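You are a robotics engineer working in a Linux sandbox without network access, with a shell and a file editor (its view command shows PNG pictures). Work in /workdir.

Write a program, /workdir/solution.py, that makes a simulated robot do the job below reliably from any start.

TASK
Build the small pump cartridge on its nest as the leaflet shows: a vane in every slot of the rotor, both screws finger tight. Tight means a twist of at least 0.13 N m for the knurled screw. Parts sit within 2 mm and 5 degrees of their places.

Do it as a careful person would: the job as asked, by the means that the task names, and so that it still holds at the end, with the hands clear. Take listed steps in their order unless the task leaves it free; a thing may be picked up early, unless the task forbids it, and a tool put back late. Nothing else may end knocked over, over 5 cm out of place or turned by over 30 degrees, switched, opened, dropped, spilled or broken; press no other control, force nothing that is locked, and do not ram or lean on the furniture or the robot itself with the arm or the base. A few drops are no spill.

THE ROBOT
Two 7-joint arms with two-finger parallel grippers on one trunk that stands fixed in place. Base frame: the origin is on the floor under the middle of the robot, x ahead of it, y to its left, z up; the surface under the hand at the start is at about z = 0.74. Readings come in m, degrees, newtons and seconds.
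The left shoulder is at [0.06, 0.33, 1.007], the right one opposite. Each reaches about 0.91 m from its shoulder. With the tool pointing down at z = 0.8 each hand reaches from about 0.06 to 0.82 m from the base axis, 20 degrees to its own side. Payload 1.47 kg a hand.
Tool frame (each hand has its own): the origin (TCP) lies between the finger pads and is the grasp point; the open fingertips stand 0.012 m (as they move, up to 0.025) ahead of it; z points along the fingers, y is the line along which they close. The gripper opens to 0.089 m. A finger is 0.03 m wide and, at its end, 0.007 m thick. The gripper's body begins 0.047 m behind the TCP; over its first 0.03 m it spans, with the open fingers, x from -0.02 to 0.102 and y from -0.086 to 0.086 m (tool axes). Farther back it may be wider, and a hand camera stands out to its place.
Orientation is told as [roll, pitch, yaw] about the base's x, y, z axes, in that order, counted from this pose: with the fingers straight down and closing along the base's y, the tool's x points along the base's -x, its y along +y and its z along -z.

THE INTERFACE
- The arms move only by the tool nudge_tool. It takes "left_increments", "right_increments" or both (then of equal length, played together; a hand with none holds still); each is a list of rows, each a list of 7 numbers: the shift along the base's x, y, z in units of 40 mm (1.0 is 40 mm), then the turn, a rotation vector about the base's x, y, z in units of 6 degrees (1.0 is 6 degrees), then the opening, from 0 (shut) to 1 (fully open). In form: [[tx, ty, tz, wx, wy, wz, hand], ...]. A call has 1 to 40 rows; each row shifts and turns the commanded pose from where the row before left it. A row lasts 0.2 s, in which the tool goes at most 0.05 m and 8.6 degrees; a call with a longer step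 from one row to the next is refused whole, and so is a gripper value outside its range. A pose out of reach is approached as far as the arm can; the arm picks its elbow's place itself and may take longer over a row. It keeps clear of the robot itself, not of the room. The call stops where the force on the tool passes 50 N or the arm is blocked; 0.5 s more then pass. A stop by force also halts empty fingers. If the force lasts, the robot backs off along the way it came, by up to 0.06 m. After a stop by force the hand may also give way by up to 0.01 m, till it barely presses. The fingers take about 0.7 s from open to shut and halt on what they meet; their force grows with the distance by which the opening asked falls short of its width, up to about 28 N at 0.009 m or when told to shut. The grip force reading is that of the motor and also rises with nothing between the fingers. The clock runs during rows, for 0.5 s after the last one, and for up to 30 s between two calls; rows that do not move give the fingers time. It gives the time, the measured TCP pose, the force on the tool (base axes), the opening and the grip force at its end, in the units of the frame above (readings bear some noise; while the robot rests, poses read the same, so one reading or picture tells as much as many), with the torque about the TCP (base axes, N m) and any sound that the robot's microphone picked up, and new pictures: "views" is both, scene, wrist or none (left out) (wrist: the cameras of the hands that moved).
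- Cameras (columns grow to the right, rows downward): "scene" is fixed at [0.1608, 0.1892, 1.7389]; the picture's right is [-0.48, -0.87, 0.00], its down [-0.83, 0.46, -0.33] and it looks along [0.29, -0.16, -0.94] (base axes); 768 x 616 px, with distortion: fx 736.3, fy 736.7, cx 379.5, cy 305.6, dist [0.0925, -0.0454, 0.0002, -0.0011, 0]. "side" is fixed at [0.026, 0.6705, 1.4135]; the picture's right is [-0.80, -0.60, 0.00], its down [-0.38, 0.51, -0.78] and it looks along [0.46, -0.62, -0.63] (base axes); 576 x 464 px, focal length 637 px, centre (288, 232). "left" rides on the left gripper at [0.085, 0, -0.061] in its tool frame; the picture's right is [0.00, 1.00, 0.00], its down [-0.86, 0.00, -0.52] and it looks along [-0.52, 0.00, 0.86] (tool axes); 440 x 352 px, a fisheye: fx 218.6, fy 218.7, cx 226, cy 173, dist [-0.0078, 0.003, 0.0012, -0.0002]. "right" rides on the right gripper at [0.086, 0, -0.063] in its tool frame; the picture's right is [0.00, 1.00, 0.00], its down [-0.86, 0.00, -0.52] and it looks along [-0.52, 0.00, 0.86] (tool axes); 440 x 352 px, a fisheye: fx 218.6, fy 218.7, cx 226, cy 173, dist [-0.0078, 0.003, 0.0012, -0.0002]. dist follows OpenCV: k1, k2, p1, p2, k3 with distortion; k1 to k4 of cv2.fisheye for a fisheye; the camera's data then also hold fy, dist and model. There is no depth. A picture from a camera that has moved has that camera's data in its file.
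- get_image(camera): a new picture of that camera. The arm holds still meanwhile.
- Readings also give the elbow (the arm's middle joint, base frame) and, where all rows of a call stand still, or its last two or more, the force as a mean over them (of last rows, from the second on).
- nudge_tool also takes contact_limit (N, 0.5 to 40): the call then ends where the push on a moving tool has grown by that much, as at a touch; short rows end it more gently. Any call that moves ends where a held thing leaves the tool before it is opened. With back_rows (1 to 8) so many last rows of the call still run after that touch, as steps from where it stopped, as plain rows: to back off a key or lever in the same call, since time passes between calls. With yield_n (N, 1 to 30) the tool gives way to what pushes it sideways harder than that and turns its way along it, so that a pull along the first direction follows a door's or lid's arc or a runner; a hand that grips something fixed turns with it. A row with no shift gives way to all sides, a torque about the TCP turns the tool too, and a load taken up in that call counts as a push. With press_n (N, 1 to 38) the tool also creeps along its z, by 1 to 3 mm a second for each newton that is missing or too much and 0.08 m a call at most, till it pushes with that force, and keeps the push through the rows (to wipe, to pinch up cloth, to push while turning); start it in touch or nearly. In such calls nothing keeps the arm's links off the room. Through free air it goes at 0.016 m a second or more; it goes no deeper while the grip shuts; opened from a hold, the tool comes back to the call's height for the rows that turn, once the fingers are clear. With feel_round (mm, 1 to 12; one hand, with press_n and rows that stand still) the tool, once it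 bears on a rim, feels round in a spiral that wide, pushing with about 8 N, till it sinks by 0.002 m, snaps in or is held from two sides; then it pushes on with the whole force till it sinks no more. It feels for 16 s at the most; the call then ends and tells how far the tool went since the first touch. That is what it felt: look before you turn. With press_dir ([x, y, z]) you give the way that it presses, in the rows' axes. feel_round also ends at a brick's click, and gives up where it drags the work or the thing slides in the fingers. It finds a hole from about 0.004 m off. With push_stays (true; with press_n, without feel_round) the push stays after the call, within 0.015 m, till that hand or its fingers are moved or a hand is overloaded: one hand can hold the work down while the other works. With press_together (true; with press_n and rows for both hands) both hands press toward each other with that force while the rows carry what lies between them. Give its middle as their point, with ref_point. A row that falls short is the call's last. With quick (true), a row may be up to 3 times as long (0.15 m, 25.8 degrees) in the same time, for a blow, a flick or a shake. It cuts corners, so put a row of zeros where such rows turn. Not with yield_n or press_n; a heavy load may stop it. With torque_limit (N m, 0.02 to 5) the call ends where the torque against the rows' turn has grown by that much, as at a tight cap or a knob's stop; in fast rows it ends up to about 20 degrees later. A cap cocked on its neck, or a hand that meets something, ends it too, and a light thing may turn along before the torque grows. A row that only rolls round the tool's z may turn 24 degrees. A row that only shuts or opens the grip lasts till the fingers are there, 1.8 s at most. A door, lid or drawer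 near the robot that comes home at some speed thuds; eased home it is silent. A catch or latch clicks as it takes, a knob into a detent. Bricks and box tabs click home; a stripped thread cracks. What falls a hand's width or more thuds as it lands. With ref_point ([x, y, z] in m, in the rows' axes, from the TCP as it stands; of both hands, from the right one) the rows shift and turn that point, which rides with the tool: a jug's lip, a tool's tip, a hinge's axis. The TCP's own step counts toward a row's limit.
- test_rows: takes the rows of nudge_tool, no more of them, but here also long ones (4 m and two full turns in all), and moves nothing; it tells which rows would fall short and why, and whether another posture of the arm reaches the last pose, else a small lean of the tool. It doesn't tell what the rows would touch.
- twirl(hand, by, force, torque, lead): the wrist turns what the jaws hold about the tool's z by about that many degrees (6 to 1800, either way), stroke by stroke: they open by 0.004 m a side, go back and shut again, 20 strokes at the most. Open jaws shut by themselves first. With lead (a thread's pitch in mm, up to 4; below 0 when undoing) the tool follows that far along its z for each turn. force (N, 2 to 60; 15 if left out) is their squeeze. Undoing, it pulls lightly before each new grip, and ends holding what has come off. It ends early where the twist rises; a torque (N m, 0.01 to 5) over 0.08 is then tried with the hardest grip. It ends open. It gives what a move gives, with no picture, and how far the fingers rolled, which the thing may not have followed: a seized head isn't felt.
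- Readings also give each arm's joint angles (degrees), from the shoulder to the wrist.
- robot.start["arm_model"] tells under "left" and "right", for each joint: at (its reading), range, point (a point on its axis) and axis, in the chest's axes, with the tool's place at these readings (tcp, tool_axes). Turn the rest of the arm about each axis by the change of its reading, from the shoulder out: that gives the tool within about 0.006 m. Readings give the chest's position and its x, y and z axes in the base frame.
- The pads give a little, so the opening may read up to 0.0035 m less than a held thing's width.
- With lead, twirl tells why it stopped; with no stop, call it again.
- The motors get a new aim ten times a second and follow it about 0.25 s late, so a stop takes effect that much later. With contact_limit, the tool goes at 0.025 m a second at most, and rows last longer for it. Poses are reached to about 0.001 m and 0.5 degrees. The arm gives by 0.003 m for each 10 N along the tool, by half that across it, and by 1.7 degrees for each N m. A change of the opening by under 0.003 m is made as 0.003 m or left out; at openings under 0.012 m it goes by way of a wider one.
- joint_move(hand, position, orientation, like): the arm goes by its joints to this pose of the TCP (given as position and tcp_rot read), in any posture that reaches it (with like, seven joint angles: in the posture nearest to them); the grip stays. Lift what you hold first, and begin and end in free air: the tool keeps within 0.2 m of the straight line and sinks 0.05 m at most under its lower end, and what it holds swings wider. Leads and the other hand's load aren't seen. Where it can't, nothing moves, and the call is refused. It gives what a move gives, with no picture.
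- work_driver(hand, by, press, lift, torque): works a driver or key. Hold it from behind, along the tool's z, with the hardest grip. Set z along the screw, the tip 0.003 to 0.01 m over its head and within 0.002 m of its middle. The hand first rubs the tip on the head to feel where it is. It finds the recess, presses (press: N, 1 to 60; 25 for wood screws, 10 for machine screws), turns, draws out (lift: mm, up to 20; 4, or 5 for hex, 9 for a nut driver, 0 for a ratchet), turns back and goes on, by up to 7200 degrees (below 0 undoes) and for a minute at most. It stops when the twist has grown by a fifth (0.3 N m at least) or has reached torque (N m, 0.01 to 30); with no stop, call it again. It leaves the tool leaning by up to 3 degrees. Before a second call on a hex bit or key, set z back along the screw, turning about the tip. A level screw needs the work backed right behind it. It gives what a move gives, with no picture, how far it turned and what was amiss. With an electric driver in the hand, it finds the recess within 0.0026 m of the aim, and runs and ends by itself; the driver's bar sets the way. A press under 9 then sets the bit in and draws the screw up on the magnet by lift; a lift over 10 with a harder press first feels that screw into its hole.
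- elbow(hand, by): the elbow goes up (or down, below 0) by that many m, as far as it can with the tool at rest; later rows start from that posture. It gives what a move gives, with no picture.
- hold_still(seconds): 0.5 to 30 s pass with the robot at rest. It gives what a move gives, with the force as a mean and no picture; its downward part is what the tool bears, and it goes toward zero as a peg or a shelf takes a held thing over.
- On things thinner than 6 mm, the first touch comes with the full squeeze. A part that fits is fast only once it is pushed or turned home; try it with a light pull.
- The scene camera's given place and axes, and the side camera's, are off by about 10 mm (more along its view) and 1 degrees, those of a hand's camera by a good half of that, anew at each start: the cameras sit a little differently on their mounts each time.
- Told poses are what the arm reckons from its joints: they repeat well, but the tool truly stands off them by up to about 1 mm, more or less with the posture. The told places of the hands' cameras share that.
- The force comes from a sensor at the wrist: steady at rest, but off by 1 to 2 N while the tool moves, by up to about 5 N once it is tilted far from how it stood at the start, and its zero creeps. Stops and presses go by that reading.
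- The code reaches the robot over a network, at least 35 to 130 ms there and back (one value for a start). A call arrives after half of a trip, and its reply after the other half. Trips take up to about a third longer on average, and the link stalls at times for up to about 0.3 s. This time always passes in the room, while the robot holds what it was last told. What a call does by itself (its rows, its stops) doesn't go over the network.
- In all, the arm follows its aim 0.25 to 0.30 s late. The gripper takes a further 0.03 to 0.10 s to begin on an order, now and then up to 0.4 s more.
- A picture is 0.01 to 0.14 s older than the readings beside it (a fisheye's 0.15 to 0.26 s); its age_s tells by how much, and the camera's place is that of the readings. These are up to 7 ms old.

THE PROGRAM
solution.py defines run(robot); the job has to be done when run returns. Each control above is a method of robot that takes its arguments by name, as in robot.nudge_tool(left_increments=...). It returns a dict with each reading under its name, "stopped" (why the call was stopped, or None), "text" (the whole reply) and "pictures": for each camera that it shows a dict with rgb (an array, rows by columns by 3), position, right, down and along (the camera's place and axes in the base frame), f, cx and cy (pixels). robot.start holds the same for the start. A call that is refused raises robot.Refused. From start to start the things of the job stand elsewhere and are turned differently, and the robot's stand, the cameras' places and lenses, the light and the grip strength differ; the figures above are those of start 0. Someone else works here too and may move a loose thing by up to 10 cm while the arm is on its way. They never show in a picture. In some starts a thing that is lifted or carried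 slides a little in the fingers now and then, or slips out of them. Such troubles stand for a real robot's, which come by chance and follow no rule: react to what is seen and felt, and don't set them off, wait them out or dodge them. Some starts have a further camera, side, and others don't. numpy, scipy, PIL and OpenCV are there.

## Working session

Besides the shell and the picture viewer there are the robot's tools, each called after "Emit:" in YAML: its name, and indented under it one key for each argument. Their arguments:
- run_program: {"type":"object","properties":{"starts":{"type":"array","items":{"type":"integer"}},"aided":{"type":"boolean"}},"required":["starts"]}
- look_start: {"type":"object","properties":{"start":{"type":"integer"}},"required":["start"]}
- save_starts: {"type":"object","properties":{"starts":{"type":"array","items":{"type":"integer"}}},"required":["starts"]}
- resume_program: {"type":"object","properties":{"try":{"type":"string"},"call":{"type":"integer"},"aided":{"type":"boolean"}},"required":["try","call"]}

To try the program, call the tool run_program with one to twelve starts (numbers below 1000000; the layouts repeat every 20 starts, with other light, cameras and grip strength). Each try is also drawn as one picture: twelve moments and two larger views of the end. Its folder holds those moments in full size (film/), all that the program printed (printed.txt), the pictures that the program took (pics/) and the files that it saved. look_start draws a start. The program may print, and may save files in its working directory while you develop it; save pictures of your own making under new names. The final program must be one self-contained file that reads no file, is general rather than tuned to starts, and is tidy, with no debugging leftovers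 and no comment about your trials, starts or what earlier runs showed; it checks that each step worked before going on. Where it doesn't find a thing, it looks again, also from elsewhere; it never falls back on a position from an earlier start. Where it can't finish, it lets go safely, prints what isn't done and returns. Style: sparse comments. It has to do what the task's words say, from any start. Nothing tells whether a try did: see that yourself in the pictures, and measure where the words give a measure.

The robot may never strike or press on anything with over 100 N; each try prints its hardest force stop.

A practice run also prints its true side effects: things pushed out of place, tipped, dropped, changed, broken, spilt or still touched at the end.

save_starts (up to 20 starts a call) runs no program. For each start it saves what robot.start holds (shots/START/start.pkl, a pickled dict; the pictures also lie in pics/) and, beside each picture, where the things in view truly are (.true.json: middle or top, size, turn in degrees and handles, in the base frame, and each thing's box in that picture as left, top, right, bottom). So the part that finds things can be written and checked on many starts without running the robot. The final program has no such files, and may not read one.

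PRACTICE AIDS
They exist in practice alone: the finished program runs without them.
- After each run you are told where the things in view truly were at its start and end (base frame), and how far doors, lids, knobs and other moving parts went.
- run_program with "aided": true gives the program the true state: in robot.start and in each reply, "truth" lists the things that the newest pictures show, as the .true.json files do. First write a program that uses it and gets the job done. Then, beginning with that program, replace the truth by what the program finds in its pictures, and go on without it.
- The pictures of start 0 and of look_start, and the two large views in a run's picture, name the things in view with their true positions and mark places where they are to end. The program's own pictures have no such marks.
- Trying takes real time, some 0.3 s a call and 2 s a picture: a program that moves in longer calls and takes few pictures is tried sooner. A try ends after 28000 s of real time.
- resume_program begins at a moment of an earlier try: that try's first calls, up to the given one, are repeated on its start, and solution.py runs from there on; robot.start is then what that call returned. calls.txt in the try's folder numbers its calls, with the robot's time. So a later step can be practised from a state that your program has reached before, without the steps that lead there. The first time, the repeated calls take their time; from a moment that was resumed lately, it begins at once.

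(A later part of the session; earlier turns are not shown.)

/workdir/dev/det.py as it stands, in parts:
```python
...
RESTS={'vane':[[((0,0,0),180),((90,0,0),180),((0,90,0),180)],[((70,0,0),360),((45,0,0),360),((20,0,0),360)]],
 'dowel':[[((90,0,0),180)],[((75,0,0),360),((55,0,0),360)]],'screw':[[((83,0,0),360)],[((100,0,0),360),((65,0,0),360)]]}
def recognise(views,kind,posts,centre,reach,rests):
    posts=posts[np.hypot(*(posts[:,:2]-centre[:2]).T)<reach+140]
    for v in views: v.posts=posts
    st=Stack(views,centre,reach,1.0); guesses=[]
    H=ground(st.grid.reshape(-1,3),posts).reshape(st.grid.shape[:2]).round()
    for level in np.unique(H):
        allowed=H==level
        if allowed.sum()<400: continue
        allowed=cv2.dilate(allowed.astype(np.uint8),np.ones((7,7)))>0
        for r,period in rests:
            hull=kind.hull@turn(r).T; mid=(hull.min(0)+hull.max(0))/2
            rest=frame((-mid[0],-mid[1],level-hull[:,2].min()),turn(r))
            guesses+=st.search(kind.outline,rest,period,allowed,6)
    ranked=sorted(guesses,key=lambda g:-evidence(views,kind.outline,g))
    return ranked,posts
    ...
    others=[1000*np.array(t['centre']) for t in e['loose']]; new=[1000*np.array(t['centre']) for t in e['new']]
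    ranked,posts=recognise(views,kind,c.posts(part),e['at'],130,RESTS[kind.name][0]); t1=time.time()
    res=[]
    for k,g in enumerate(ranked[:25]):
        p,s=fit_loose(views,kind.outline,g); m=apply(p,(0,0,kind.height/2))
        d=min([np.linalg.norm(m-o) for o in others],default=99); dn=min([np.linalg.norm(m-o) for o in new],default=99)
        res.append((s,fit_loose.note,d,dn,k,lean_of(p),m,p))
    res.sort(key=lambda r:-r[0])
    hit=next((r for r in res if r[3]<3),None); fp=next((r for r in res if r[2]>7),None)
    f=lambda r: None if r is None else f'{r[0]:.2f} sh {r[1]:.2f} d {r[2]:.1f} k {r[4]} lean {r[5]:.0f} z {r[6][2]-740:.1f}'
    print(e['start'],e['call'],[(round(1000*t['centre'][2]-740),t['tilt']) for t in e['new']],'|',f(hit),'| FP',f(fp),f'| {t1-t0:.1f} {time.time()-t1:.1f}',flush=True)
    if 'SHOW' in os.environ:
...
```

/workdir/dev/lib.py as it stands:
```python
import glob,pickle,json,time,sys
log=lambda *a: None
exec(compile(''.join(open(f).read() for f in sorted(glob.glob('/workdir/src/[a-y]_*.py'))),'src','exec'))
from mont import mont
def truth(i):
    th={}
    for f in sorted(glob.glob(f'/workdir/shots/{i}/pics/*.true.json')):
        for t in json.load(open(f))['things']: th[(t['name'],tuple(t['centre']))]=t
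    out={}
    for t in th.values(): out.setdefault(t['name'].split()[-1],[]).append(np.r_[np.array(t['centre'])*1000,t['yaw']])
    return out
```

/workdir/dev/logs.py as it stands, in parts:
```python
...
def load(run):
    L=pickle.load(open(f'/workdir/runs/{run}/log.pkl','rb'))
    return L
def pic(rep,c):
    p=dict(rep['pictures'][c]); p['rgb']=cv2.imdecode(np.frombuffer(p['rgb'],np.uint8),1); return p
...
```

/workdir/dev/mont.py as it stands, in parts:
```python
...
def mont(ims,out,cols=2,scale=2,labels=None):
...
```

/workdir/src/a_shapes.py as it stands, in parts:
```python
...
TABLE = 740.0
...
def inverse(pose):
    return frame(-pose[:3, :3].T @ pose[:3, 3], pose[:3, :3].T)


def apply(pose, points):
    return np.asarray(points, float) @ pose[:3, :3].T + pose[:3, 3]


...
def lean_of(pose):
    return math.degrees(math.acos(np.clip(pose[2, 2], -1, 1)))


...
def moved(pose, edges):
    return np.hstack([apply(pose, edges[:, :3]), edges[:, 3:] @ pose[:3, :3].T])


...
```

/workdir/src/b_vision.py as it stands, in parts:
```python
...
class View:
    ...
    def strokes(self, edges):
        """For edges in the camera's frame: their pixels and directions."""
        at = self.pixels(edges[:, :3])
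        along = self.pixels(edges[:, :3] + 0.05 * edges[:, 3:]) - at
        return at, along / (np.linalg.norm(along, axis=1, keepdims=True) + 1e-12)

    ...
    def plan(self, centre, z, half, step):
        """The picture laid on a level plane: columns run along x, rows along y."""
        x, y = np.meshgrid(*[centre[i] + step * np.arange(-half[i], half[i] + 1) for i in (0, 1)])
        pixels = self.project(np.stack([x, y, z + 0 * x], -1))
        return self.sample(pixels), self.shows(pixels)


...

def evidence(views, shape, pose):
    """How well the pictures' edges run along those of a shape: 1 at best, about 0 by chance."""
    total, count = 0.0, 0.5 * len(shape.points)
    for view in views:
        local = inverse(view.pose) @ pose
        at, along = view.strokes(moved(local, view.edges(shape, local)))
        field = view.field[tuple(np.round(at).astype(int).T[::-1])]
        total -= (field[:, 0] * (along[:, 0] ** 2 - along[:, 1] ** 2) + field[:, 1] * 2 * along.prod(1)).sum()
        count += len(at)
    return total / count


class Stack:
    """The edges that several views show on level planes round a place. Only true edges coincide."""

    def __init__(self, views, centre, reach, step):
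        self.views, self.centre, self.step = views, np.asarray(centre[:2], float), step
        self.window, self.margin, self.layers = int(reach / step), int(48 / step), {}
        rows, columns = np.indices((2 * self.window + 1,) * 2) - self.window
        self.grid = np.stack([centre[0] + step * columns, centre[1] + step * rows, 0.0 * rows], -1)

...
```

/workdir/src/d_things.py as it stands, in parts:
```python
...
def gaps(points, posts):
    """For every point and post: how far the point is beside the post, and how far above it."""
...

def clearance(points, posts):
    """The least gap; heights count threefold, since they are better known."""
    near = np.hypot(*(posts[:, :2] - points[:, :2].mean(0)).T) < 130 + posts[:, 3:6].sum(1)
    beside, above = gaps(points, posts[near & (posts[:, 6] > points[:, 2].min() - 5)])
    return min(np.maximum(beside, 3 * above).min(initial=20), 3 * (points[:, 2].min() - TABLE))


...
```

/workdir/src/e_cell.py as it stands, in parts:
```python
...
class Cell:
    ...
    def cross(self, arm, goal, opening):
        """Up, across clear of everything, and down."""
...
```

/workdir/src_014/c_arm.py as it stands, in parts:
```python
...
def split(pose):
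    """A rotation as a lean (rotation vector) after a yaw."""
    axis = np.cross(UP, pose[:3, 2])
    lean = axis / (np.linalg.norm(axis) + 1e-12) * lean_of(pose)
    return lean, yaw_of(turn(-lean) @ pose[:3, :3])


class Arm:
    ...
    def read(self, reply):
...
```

View /workdir/v/fp.png

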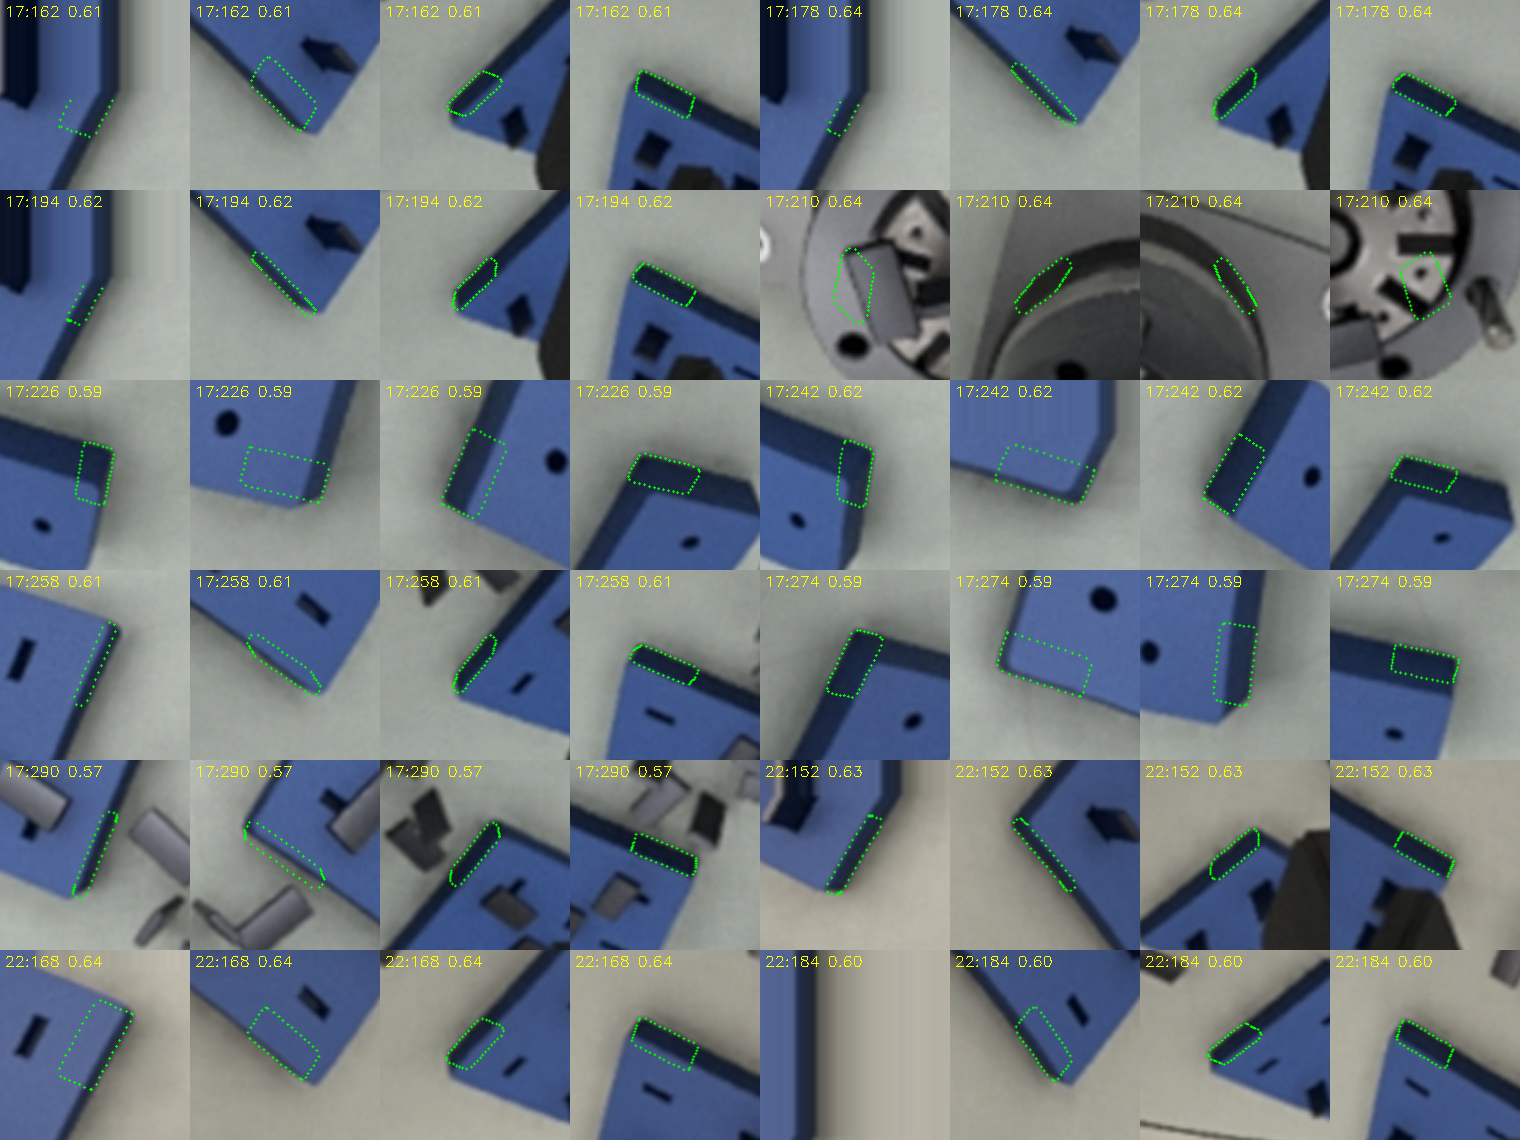

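```bash
cd /workdir; python3 - <<'E'
s=open('src/b_vision.py').read()
a=s.index("def evidence("); b=s.index("class Stack:")
s=s[:a]+'''def evidence(views, shape, pose):
    """How well the pictures' edges run along those of a shape, on all its sides: 1 at best, about 0 by chance."""
    total, count = np.zeros(4), np.zeros(4)
    middle = (shape.points.min(0) + shape.points.max(0)) / 2
    for view in views:
        local = inverse(view.pose) @ pose
        edges = view.edges(shape, local)
        at, along = view.strokes(moved(local, edges))
        field = view.field[tuple(np.round(at).astype(int).T[::-1])]
        agreement = field[:, 0] * (along[:, 1] ** 2 - along[:, 0] ** 2) - 2 * field[:, 1] * along.prod(1)
        left = np.cross(edges[:, :3], inverse(local)[:3, 3])[:, 2] > 0
        side = np.where(np.abs(edges[:, 5]) > 0.5, 2 + left, edges[:, 2] > middle[2])
        total += np.bincount(side, agreement, 4)
        count += np.bincount(side, minlength=4)
    mean = total.sum() / (count.sum() + 0.4 * len(shape.points))
    log_note = evidence.note = (mean, total / (count + 3))
    return mean if len(shape.edges) else (mean + (total / (count + 3)).min()) / 2


'''+s[b:]
open('src/b_vision.py','w').write(s)
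s=open('src/d_things.py').read()
s=s.replace('''def clearance(''','''def overlap(points, posts):
    """How deep points are in posts or in the bench."""
    return max(-np.maximum(*gaps(points, posts)).min(), TABLE - points[:, 2].min())


def clearance(''')
open('src/d_things.py','w').write(s)
s=open('dev/det.py').read()
s=s.replace("    ranked=sorted(guesses,","    guesses=[g for g in guesses if overlap(apply(g,kind.hull),posts)<2.5]\n    ranked=sorted(guesses,")
s=s.replace("allowed,6)","allowed,10)")
s=s.replace("        res.append(","        if overlap(apply(p,kind.hull),posts)<2.5: res.append(")
s=s.replace("lean_of(p),m,p))","lean_of(p),m,p,evidence.note))").replace("z {r[6][2]-740:.1f}'","z {r[6][2]-740:.1f} {r[8][0]:.2f} {r[8][1]}'")
s=s.replace("ranked[:25]","ranked[:40]").replace(""",f'| {t1-t0:.1f} {time.time()-t1:.1f}'""","")
open('dev/det.py','w').write(s)
E
cd dev; (SHOW=1 python3 det.py vane 17 21 22 24 > /tmp/a.txt &  python3 det.py vane 18 19 23 25 > /tmp/b.txt; wait); cat /tmp/a.txt /tmp/b.txt | sed -E 's/ +/ /g' | awk -F'|' '{split($3,f," "); print $1 "|" $2 "|" f[2], f[4], f[10], f[12]}'
```

```text
17 162 [(2, 90)] | 0.85 sh 0.95 d 0.8 k 0 lean 89 z 2.5 0.75 [0.79 0.83 0.89 0.82] |0.44 0.60 4 34.5
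17 178 [(4, 87)] | 0.61 sh 0.84 d 0.9 k 0 lean 87 z 3.6 0.51 [0.7 0.42 0.39 0.85] |0.40 0.53 9 40.6
17 194 [(69, 94)] | None |0.32 0.46 99 27.2
17 210 [(66, 90)] | None |0.49 0.65 1 34.7
17 226 [(15, 90)] | 0.70 sh 0.91 d 1.0 k 0 lean 88 z 14.0 0.55 [0.54 0.61 0.52 0.75] |0.45 0.68 0 25.4
17 242 [(2, 90)] | 0.75 sh 0.98 d 0.4 k 0 lean 87 z 2.1 0.66 [0.48 0.73 0.76 0.88] |0.40 0.57 3 24.9
17 258 [(12, 0)] | 0.70 sh 0.78 d 0.8 k 0 lean 1 z 12.8 0.67 [0.73 0.59 0.83 0.8 ] |0.49 0.60 98 32.6
17 274 [(15, 90)] | 0.75 sh 0.91 d 0.9 k 3 lean 89 z 14.1 0.62 [0.62 0.61 0.72 0.75] |0.43 0.60 4 23.4
17 290 [(12, 0)] | 0.55 sh 0.72 d 1.5 k 1 lean 2 z 13.3 0.57 [0.72 0.29 0.63 0.82] |0.42 0.59 88 32.6
21 177 [(66, 90)] | 0.50 sh 0.72 d 0.4 k 1 lean 87 z 65.9 0.40 [0.66 0.3 0.45 0.41] |0.49 0.67 1 36.2
21 195 [(13, 109)] | None |0.30 0.45 91 30.3
21 212 [(2, 90)] | 0.77 sh 0.93 d 0.8 k 0 lean 94 z 2.2 0.66 [0.81 0.6 0.6 0.9 ] |0.46 0.60 2 26.0
21 228 [(12, 0)] | 0.70 sh 0.77 d 0.8 k 1 lean 0 z 12.2 0.64 [0.64 0.63 0.76 0.76] |0.52 0.77 5 38.7
21 245 [(13, 108), (7, 67), (6, 112)] | 0.62 sh 0.76 d 0.3 k 4 lean 65 z 5.7 0.59 [0.74 0.71 0.81 0.4 ] |0.43 0.61 91 31.9
21 263 [(5, 90)] | 0.79 sh 0.83 d 1.5 k 0 lean 87 z 6.3 0.74 [0.8 0.76 0.85 0.87] |0.47 0.64 3 24.0
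21 279 [(12, 0)] | 0.75 sh 0.81 d 1.5 k 0 lean 1 z 12.6 0.70 [0.72 0.68 0.81 0.86] |0.38 0.52 8 36.6
21 295 [(76, 0)] | 0.46 sh 0.62 d 0.9 k 3 lean 1 z 75.9 0.34 [0.33 0.45 0.38 0.36] |0.51 0.67 1 36.7
21 312 [(15, 90)] | 0.64 sh 0.92 d 0.5 k 2 lean 92 z 15.1 0.52 [0.62 0.38 0.72 0.57] |0.46 0.59 11 41.1
22 152 [(20, 0)] | 0.74 sh 0.80 d 1.0 k 0 lean 2 z 19.8 0.65 [0.71 0.71 0.73 0.8 ] |0.52 0.76 8 37.2
22 168 [(2, 90)] | 0.85 sh 0.96 d 0.6 k 0 lean 89 z 2.0 0.73 [0.76 0.8 0.77 0.88] |0.50 0.61 93 32.0
22 184 [(20, 11)] | None |0.51 0.73 3 31.5
22 200 [(12, 0)] | 0.76 sh 0.79 d 0.6 k 0 lean 2 z 12.2 0.72 [0.76 0.77 0.85 0.82] |0.38 0.55 2 37.4
22 216 [(2, 90)] | 0.56 sh 0.82 d 1.2 k 3 lean 88 z 2.6 0.56 [0.77 0.66 0.21 0.89] |0.43 0.58 5 41.6
22 232 [(2, 90), (4, 80)] | 0.60 sh 0.93 d 0.7 k 1 lean 97 z 4.1 0.56 [0.22 0.74 0.78 0.67] |0.34 0.46 8 41.8
22 248 [(10, 90), (12, 90)] | 0.63 sh 0.92 d 0.3 k 1 lean 88 z 10.2 0.55 [0.3 0.74 0.81 0.61] |0.47 0.61 2 31.6
22 264 [(66, 90)] | 0.41 sh 0.70 d 0.5 k 5 lean 89 z 65.9 0.35 [0.58 0.14 0.41 0.42] |0.51 0.66 3 31.5
22 280 [(13, 90)] | None |0.46 0.61 3 31.7
24 163 [(12, 0)] | 0.68 sh 0.67 d 1.0 k 0 lean 3 z 12.2 0.70 [0.67 0.73 0.85 0.83] |0.45 0.59 8 35.8
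24 179 [(2, 90)] | 0.59 sh 0.94 d 0.9 k 1 lean 85 z 1.6 0.55 [0.65 0.61 0.85 0.2 ] |0.40 0.55 2 36.2
24 195 [(52, 0)] | None |0.46 0.63 5 34.2
24 211 [(66, 90)] | 0.55 sh 0.79 d 0.4 k 2 lean 90 z 66.0 0.42 [0.38 0.59 0.34 0.57] |0.49 0.68 2 34.5
24 227 [(12, 0)] | 0.71 sh 0.72 d 0.6 k 0 lean 1 z 12.1 0.69 [0.7 0.78 0.83 0.72] |0.39 0.59 2 38.9
24 242 [(15, 90)] | 0.59 sh 0.82 d 0.4 k 3 lean 91 z 14.6 0.50 [0.34 0.48 0.6 0.72] |0.43 0.57 3 26.3
24 258 [(2, 90), (2, 90)] | 0.83 sh 0.95 d 0.7 k 1 lean 92 z 2.4 0.72 [0.74 0.72 0.87 0.85] |0.31 0.52 5 38.4
24 274 [(69, 87)] | 0.49 sh 0.57 d 0.1 k 5 lean 89 z 69.0 0.43 [0.66 0.42 0.47 0.4 ] |0.38 0.59 2 39.9
24 290 [(2, 90)] | 0.81 sh 0.92 d 1.0 k 1 lean 87 z 2.7 0.69 [0.74 0.73 0.74 0.86] |0.31 0.49 89 32.7
18 173 [(69, 90)] | 0.50 sh 0.71 d 0.4 k 2 lean 89 z 68.7 0.39 [0.49 0.53 0.45 0.32] |0.44 0.51 3 40.8
18 189 [(18, 90)] | 0.61 sh 0.83 d 2.2 k 0 lean 90 z 20.2 0.49 [0.47 0.61 0.67 0.42] |0.43 0.61 5 26.2
18 208 [(2, 90)] | 0.75 sh 0.95 d 0.4 k 0 lean 87 z 1.7 0.64 [0.77 0.74 0.55 0.88] |0.48 0.69 2 34.9
18 224 [(2, 90)] | 0.86 sh 1.00 d 0.6 k 0 lean 93 z 1.5 0.74 [0.75 0.73 0.88 0.88] |0.42 0.70 1 23.5
18 240 [(2, 90)] | 0.86 sh 0.99 d 1.0 k 0 lean 93 z 2.7 0.75 [0.8 0.74 0.9 0.88] |0.35 0.53 12 41.4
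18 256 [(5, 90)] | 0.84 sh 0.96 d 1.0 k 1 lean 92 z 5.7 0.75 [0.72 0.8 0.87 0.91] |0.47 0.69 2 36.3
18 272 [(5, 90)] | 0.81 sh 0.93 d 1.0 k 2 lean 91 z 5.8 0.70 [0.71 0.72 0.82 0.84] |0.38 0.59 4 23.3
18 289 [(15, 90)] | 0.67 sh 0.93 d 0.8 k 3 lean 88 z 14.6 0.56 [0.4 0.55 0.71 0.74] |0.33 0.49 4 13.1
18 306 [(4, 92)] | 0.63 sh 0.84 d 0.7 k 2 lean 87 z 3.9 0.57 [0.38 0.74 0.88 0.48] |0.41 0.59 90 27.4
19 174 [(2, 90)] | 0.82 sh 0.99 d 0.4 k 0 lean 86 z 2.1 0.67 [0.73 0.7 0.87 0.74] |0.62 0.95 1 39.4
19 190 [(2, 90)] | 0.70 sh 0.91 d 0.5 k 1 lean 91 z 2.4 0.60 [0.67 0.63 0.87 0.48] |0.38 0.58 2 25.1
19 206 [(15, 90)] | 0.61 sh 0.86 d 0.6 k 2 lean 90 z 14.4 0.49 [0.55 0.39 0.55 0.66] |0.45 0.61 3 24.0
19 224 [(2, 90)] | 0.44 sh 0.74 d 0.7 k 6 lean 92 z 2.5 0.45 [0.62 0.07 0.27 0.89] |0.43 0.66 3 24.8
19 240 [(2, 90)] | 0.83 sh 0.93 d 0.3 k 1 lean 92 z 2.2 0.73 [0.76 0.75 0.85 0.86] |0.49 0.68 2 34.2
19 256 [(10, 90)] | 0.76 sh 0.94 d 0.6 k 2 lean 88 z 9.9 0.58 [0.64 0.64 0.74 0.68] |0.58 0.87 2 40.3
19 272 [] | None |0.46 0.61 5 23.8
19 288 [(66, 85)] | 0.49 sh 0.64 d 1.5 k 5 lean 97 z 65.9 0.44 [0.3 0.7 0.59 0.38] |0.48 0.66 3 33.6
19 304 [(5, 90)] | 0.55 sh 0.74 d 2.9 k 9 lean 91 z 6.5 0.49 [0.34 0.36 0.75 0.63] |0.56 0.76 1 41.0
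23 159 [(2, 90)] | 0.80 sh 0.94 d 0.8 k 0 lean 88 z 1.8 0.72 [0.65 0.79 0.9 0.82] |0.49 0.63 16 23.8
23 175 [(12, 0)] | 0.85 sh 0.94 d 0.6 k 0 lean 1 z 11.6 0.75 [0.8 0.8 0.86 0.87] |0.64 0.81 17 24.8
23 191 [(12, 0)] | 0.82 sh 0.89 d 0.7 k 2 lean 0 z 12.7 0.74 [0.78 0.8 0.86 0.84] |0.42 0.63 1 77.2
23 207 [(2, 90)] | 0.88 sh 0.99 d 0.5 k 2 lean 86 z 2.2 0.76 [0.82 0.78 0.88 0.89] |0.55 0.78 3 34.2
23 223 [(10, 90)] | 0.78 sh 0.97 d 0.7 k 6 lean 89 z 9.9 0.67 [0.71 0.57 0.86 0.82] |0.42 0.78 8 39.9
23 239 [(2, 90)] | None |0.47 0.79 91 33.4
23 255 [(5, 90)] | 0.78 sh 0.88 d 0.9 k 1 lean 91 z 5.9 0.71 [0.68 0.68 0.85 0.89] |0.43 0.69 11 20.7
23 271 [(6, 67)] | None |0.49 0.61 2 34.0
23 287 [(12, 0)] | 0.77 sh 0.89 d 0.4 k 3 lean 1 z 12.3 0.69 [0.65 0.79 0.75 0.82] |0.49 0.73 4 39.1
25 192 [(66, 90)] | 0.48 sh 0.74 d 1.2 k 39 lean 90 z 66.2 0.38 [0.3 0.59 0.23 0.59] |0.44 0.66 3 23.6
25 208 [(66, 90)] | 0.54 sh 0.77 d 1.0 k 5 lean 89 z 66.1 0.41 [0.63 0.54 0.38 0.34] |0.47 0.66 4 22.9
25 224 [(68, 89)] | None |0.47 0.65 4 39.9
25 240 [(68, 87), (66, 90)] | 0.48 sh 0.74 d 1.0 k 4 lean 89 z 66.3 0.39 [0.63 0.23 0.34 0.54] |0.53 0.76 6 38.2
25 256 [(10, 90)] | 0.64 sh 0.91 d 1.3 k 2 lean 92 z 10.4 0.51 [0.39 0.7 0.53 0.79] |0.45 0.55 4 23.4
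25 272 [(66, 90), (70, 90)] | 0.39 sh 0.69 d 0.6 k 4 lean 92 z 66.4 0.38 [0.37 0.06 0.53 0.62] |0.51 0.64 7 23.2
25 288 [(15, 90)] | None |0.55 0.69 13 43.5
25 304 [(-728, 0)] | None |0.44 0.62 7 39.8
25 319 [] | None |0.40 0.57 1 23.7
```

```bash
cd /workdir; python3 - <<'E'
s=open('src/d_things.py').read()
a=s.index("def overlap("); b=s.index("def clearance(")
s=s[:a]+'''def can_rest(points, posts):
    """Whether a solid with these points lies on the bench or on posts, neither in them nor about to fall."""
    gap = np.minimum(np.maximum(*gaps(points, posts)).min(1), points[:, 2] - TABLE)
    contacts = points[gap < 2.5, :2].astype(np.float32)
    return (gap.min() > -2.5 and len(contacts) > 2
            and cv2.pointPolygonTest(cv2.convexHull(contacts), tuple(points[:, :2].mean(0)), True) > -1.5)


'''+s[b:]
open('src/d_things.py','w').write(s)
s=open('dev/det.py').read()
s=s.replace("    guesses=[g for g in guesses if overlap(apply(g,kind.hull),posts)<2.5]\n","    guesses=[g for g in guesses if np.maximum(*gaps(apply(g,kind.hull),posts)).min()>-3]\n")
s=s.replace("overlap(apply(p,kind.hull),posts)<2.5","can_rest(apply(p,kind.hull),posts)")
s=s.replace("""        allowed=H==level
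        if allowed.sum()<400: continue
        allowed=cv2.dilate(allowed.astype(np.uint8),np.ones((7,7)))>0""","""        allowed=cv2.dilate(cv2.erode((H==level).astype(np.uint8),np.ones((9,9))),np.ones((15,15)))>0
        if not allowed.any(): continue""")
s=s.replace("RESTS[kind.name][0]","sum(RESTS[kind.name][:int(os.environ.get('R',1))],[])")
s=s.replace("if r:\n","if r and r[0]>0.4:\n")
open('dev/det.py','w').write(s)
E
cd dev; cat > ev.sh <<'E'
(SHOW=1 python3 det.py vane 17 21 22 24 > /tmp/a.txt &  python3 det.py vane 18 19 23 25 > /tmp/b.txt; wait); cat /tmp/a.txt /tmp/b.txt | sed -E 's/ +/ /g' | awk -F'|' '{split($3,f," "); split($2,h," "); if (h[1]=="None" || h[1]<0.6 || f[2]+0>0.4) print $1 "|" h[1], h[3], "k" h[7] "|" f[2], f[4], f[10], f[12]}'
E
time R=2 bash ev.sh
```

```text
17 162 [(2, 90)] |0.86 0.94 k1|0.43 0.56 10 25.5
17 194 [(69, 94)] |None  k|0.25 0.50 84 68.9
17 210 [(66, 90)] |0.26 0.47 k32|0.46 0.54 12 25.2
17 226 [(15, 90)] |0.70 0.91 k0|0.45 0.68 0 25.4
17 274 [(15, 90)] |0.75 0.91 k3|0.43 0.60 4 23.4
17 290 [(12, 0)] |0.55 0.72 k1|0.43 0.58 17 25.1
21 177 [(66, 90)] |0.50 0.72 k0|0.31 0.47 37 16.8
21 212 [(2, 90)] |0.77 0.93 k1|0.46 0.60 2 26.0
21 263 [(5, 90)] |0.79 0.83 k0|0.47 0.64 3 24.0
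21 295 [(76, 0)] |0.46 0.62 k4|0.30 0.50 1 20.2
22 152 [(20, 0)] |0.74 0.80 k0|0.50 0.65 11 24.0
22 184 [(20, 11)] |0.31 0.67 k35|0.26 0.34 90 66.1
22 216 [(2, 90)] |0.56 0.82 k4|0.33 0.51 82 2.7
22 264 [(66, 90)] |0.41 0.70 k12|0.36 0.47 19 10.6
22 280 [(13, 90)] |None  k|0.30 0.46 5 13.2
24 179 [(2, 90)] |0.59 0.93 k2|0.33 0.40 41 18.6
24 195 [(52, 0)] |None  k|0.33 0.47 40 8.3
24 211 [(66, 90)] |0.55 0.79 k3|0.35 0.49 93 64.6
24 242 [(15, 90)] |0.59 0.82 k3|0.43 0.57 3 26.3
24 274 [(69, 87)] |0.49 0.57 k8|0.35 0.51 93 19.3
18 173 [(69, 90)] |0.50 0.71 k0|0.38 0.58 92 12.0
18 189 [(18, 90)] |0.61 0.83 k0|0.43 0.61 5 26.2
18 224 [(2, 90)] |0.86 1.00 k0|0.42 0.70 1 23.5
18 306 [(4, 92)] |0.63 0.84 k6|0.41 0.59 90 27.4
19 206 [(15, 90)] |0.61 0.86 k3|0.45 0.61 3 24.0
19 224 [(2, 90)] |0.44 0.74 k8|0.43 0.66 3 24.8
19 272 [] |None  k|0.46 0.61 5 23.8
19 288 [(66, 85)] |0.49 0.64 k9|0.36 0.53 91 14.1
19 304 [(5, 90)] |0.55 0.74 k13|0.36 0.49 90 14.7
23 159 [(2, 90)] |0.80 0.93 k1|0.49 0.63 16 23.8
23 175 [(12, 0)] |0.85 0.94 k0|0.64 0.81 17 24.8
23 191 [(12, 0)] |0.82 0.89 k2|0.42 0.63 1 77.2
23 239 [(2, 90)] |None  k|0.38 0.54 93 26.4
25 192 [(66, 90)] |0.42 0.70 k3|0.44 0.66 3 23.6
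25 208 [(66, 90)] |0.54 0.77 k2|0.47 0.66 4 22.9
25 224 [(68, 89)] |None  k|0.42 0.71 2 23.9
25 240 [(68, 87), (66, 90)] |0.48 0.74 k3|0.51 0.68 7 23.6
25 256 [(10, 90)] |0.64 0.91 k3|0.45 0.55 4 23.4
25 272 [(66, 90), (70, 90)] |0.39 0.69 k5|0.51 0.64 7 23.2
25 288 [(15, 90)] |0.55 0.75 k2|0.40 0.63 0 24.6
25 304 [(-728, 0)] |None  k|0.39 0.57 89 27.4
25 319 [] |None  k|0.40 0.57 1 23.7
real	2m32.715s
user	4m55.839s
sys	0m2.815s
```

```bash
cd /workdir/dev; SHOW=1 python3 det.py vane 23 25 19 >/dev/null
```

```text
(no output)
```

View /workdir/v/fp.png

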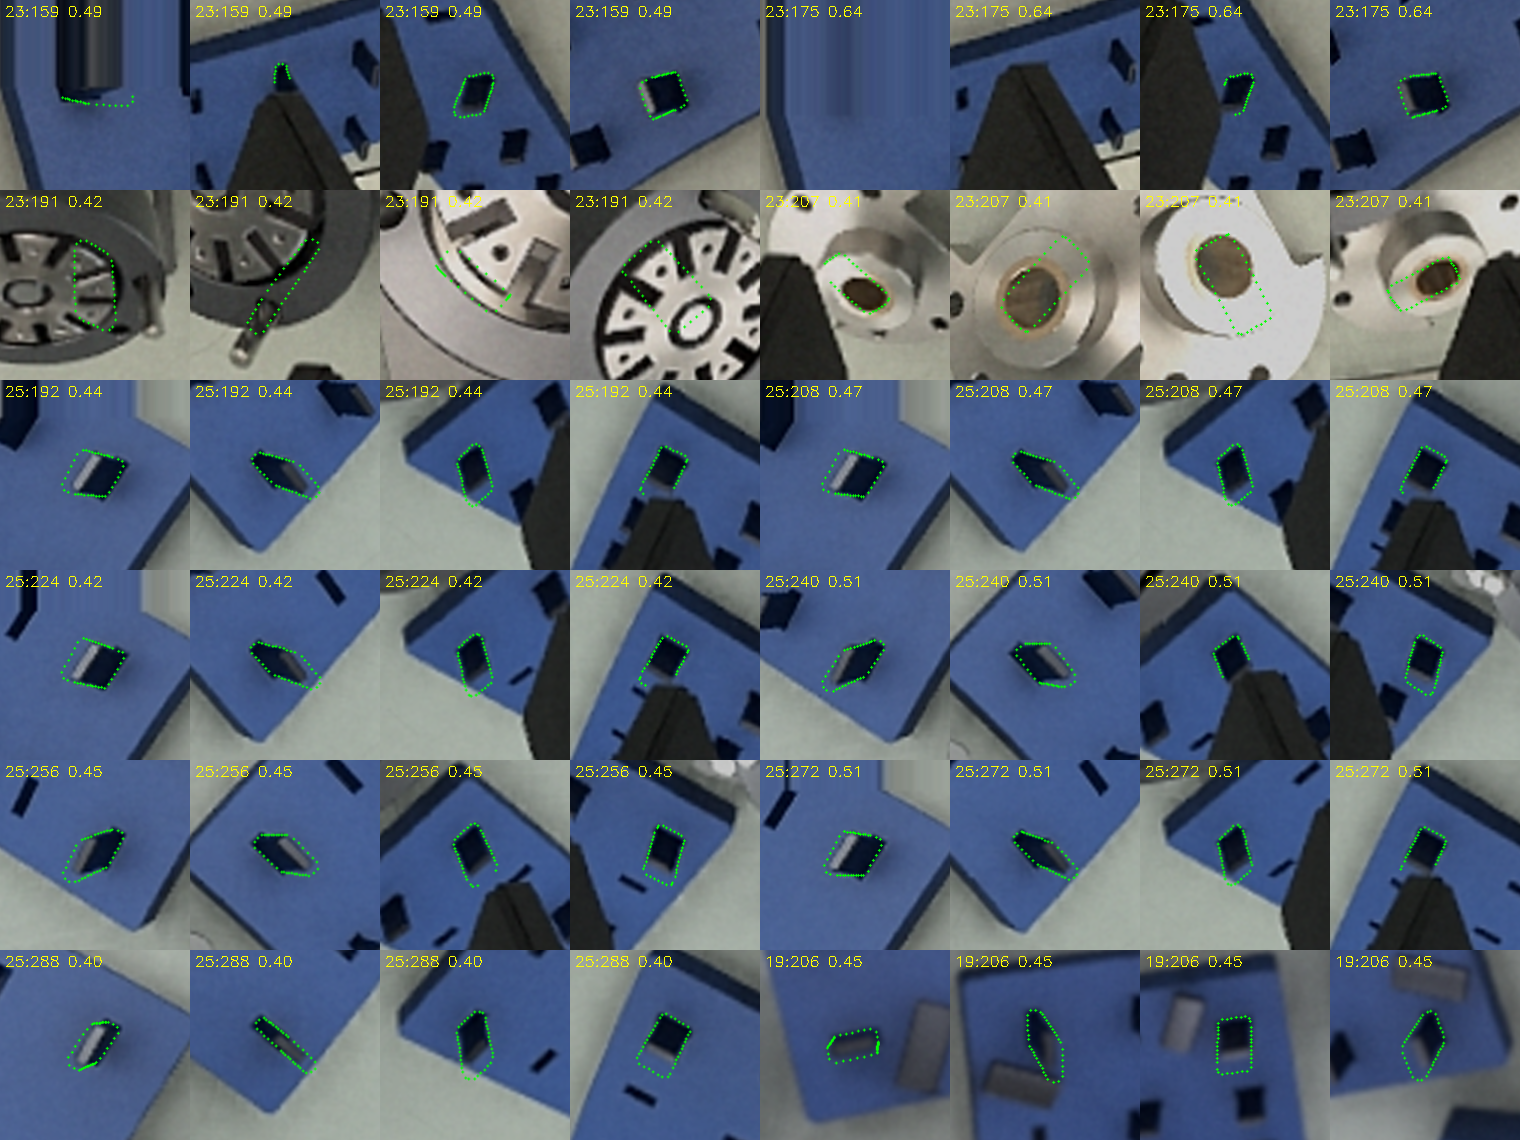

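```bash
cd /workdir/dev; cat > bench.py <<'E'
from logs import *
ims=[];lab=[]
for run in [f'015_start{s}' for s in (3,12,16,17,18,19,20,21,22,24,25)]+['013_start6','013_start8','013_start9','013_start10','013_start13']:
    L=load(run); i=next(i for i in range(1,12) if L[i][0]=='get_image'); v=View(pic(L[i][2],'scene'))
    p,ok=v.plan((560,50),TABLE,(110,190),3.0); p=(np.clip(p,0,255)*ok[...,None]).astype(np.uint8)[...,::-1]
    ims.append(np.ascontiguousarray(p.transpose(1,0,2)[::-1,::-1])); lab.append(run)
mont(ims,'../v/bench.png',4,1,lab)
E
python3 bench.py
```

```text
(no output)
```

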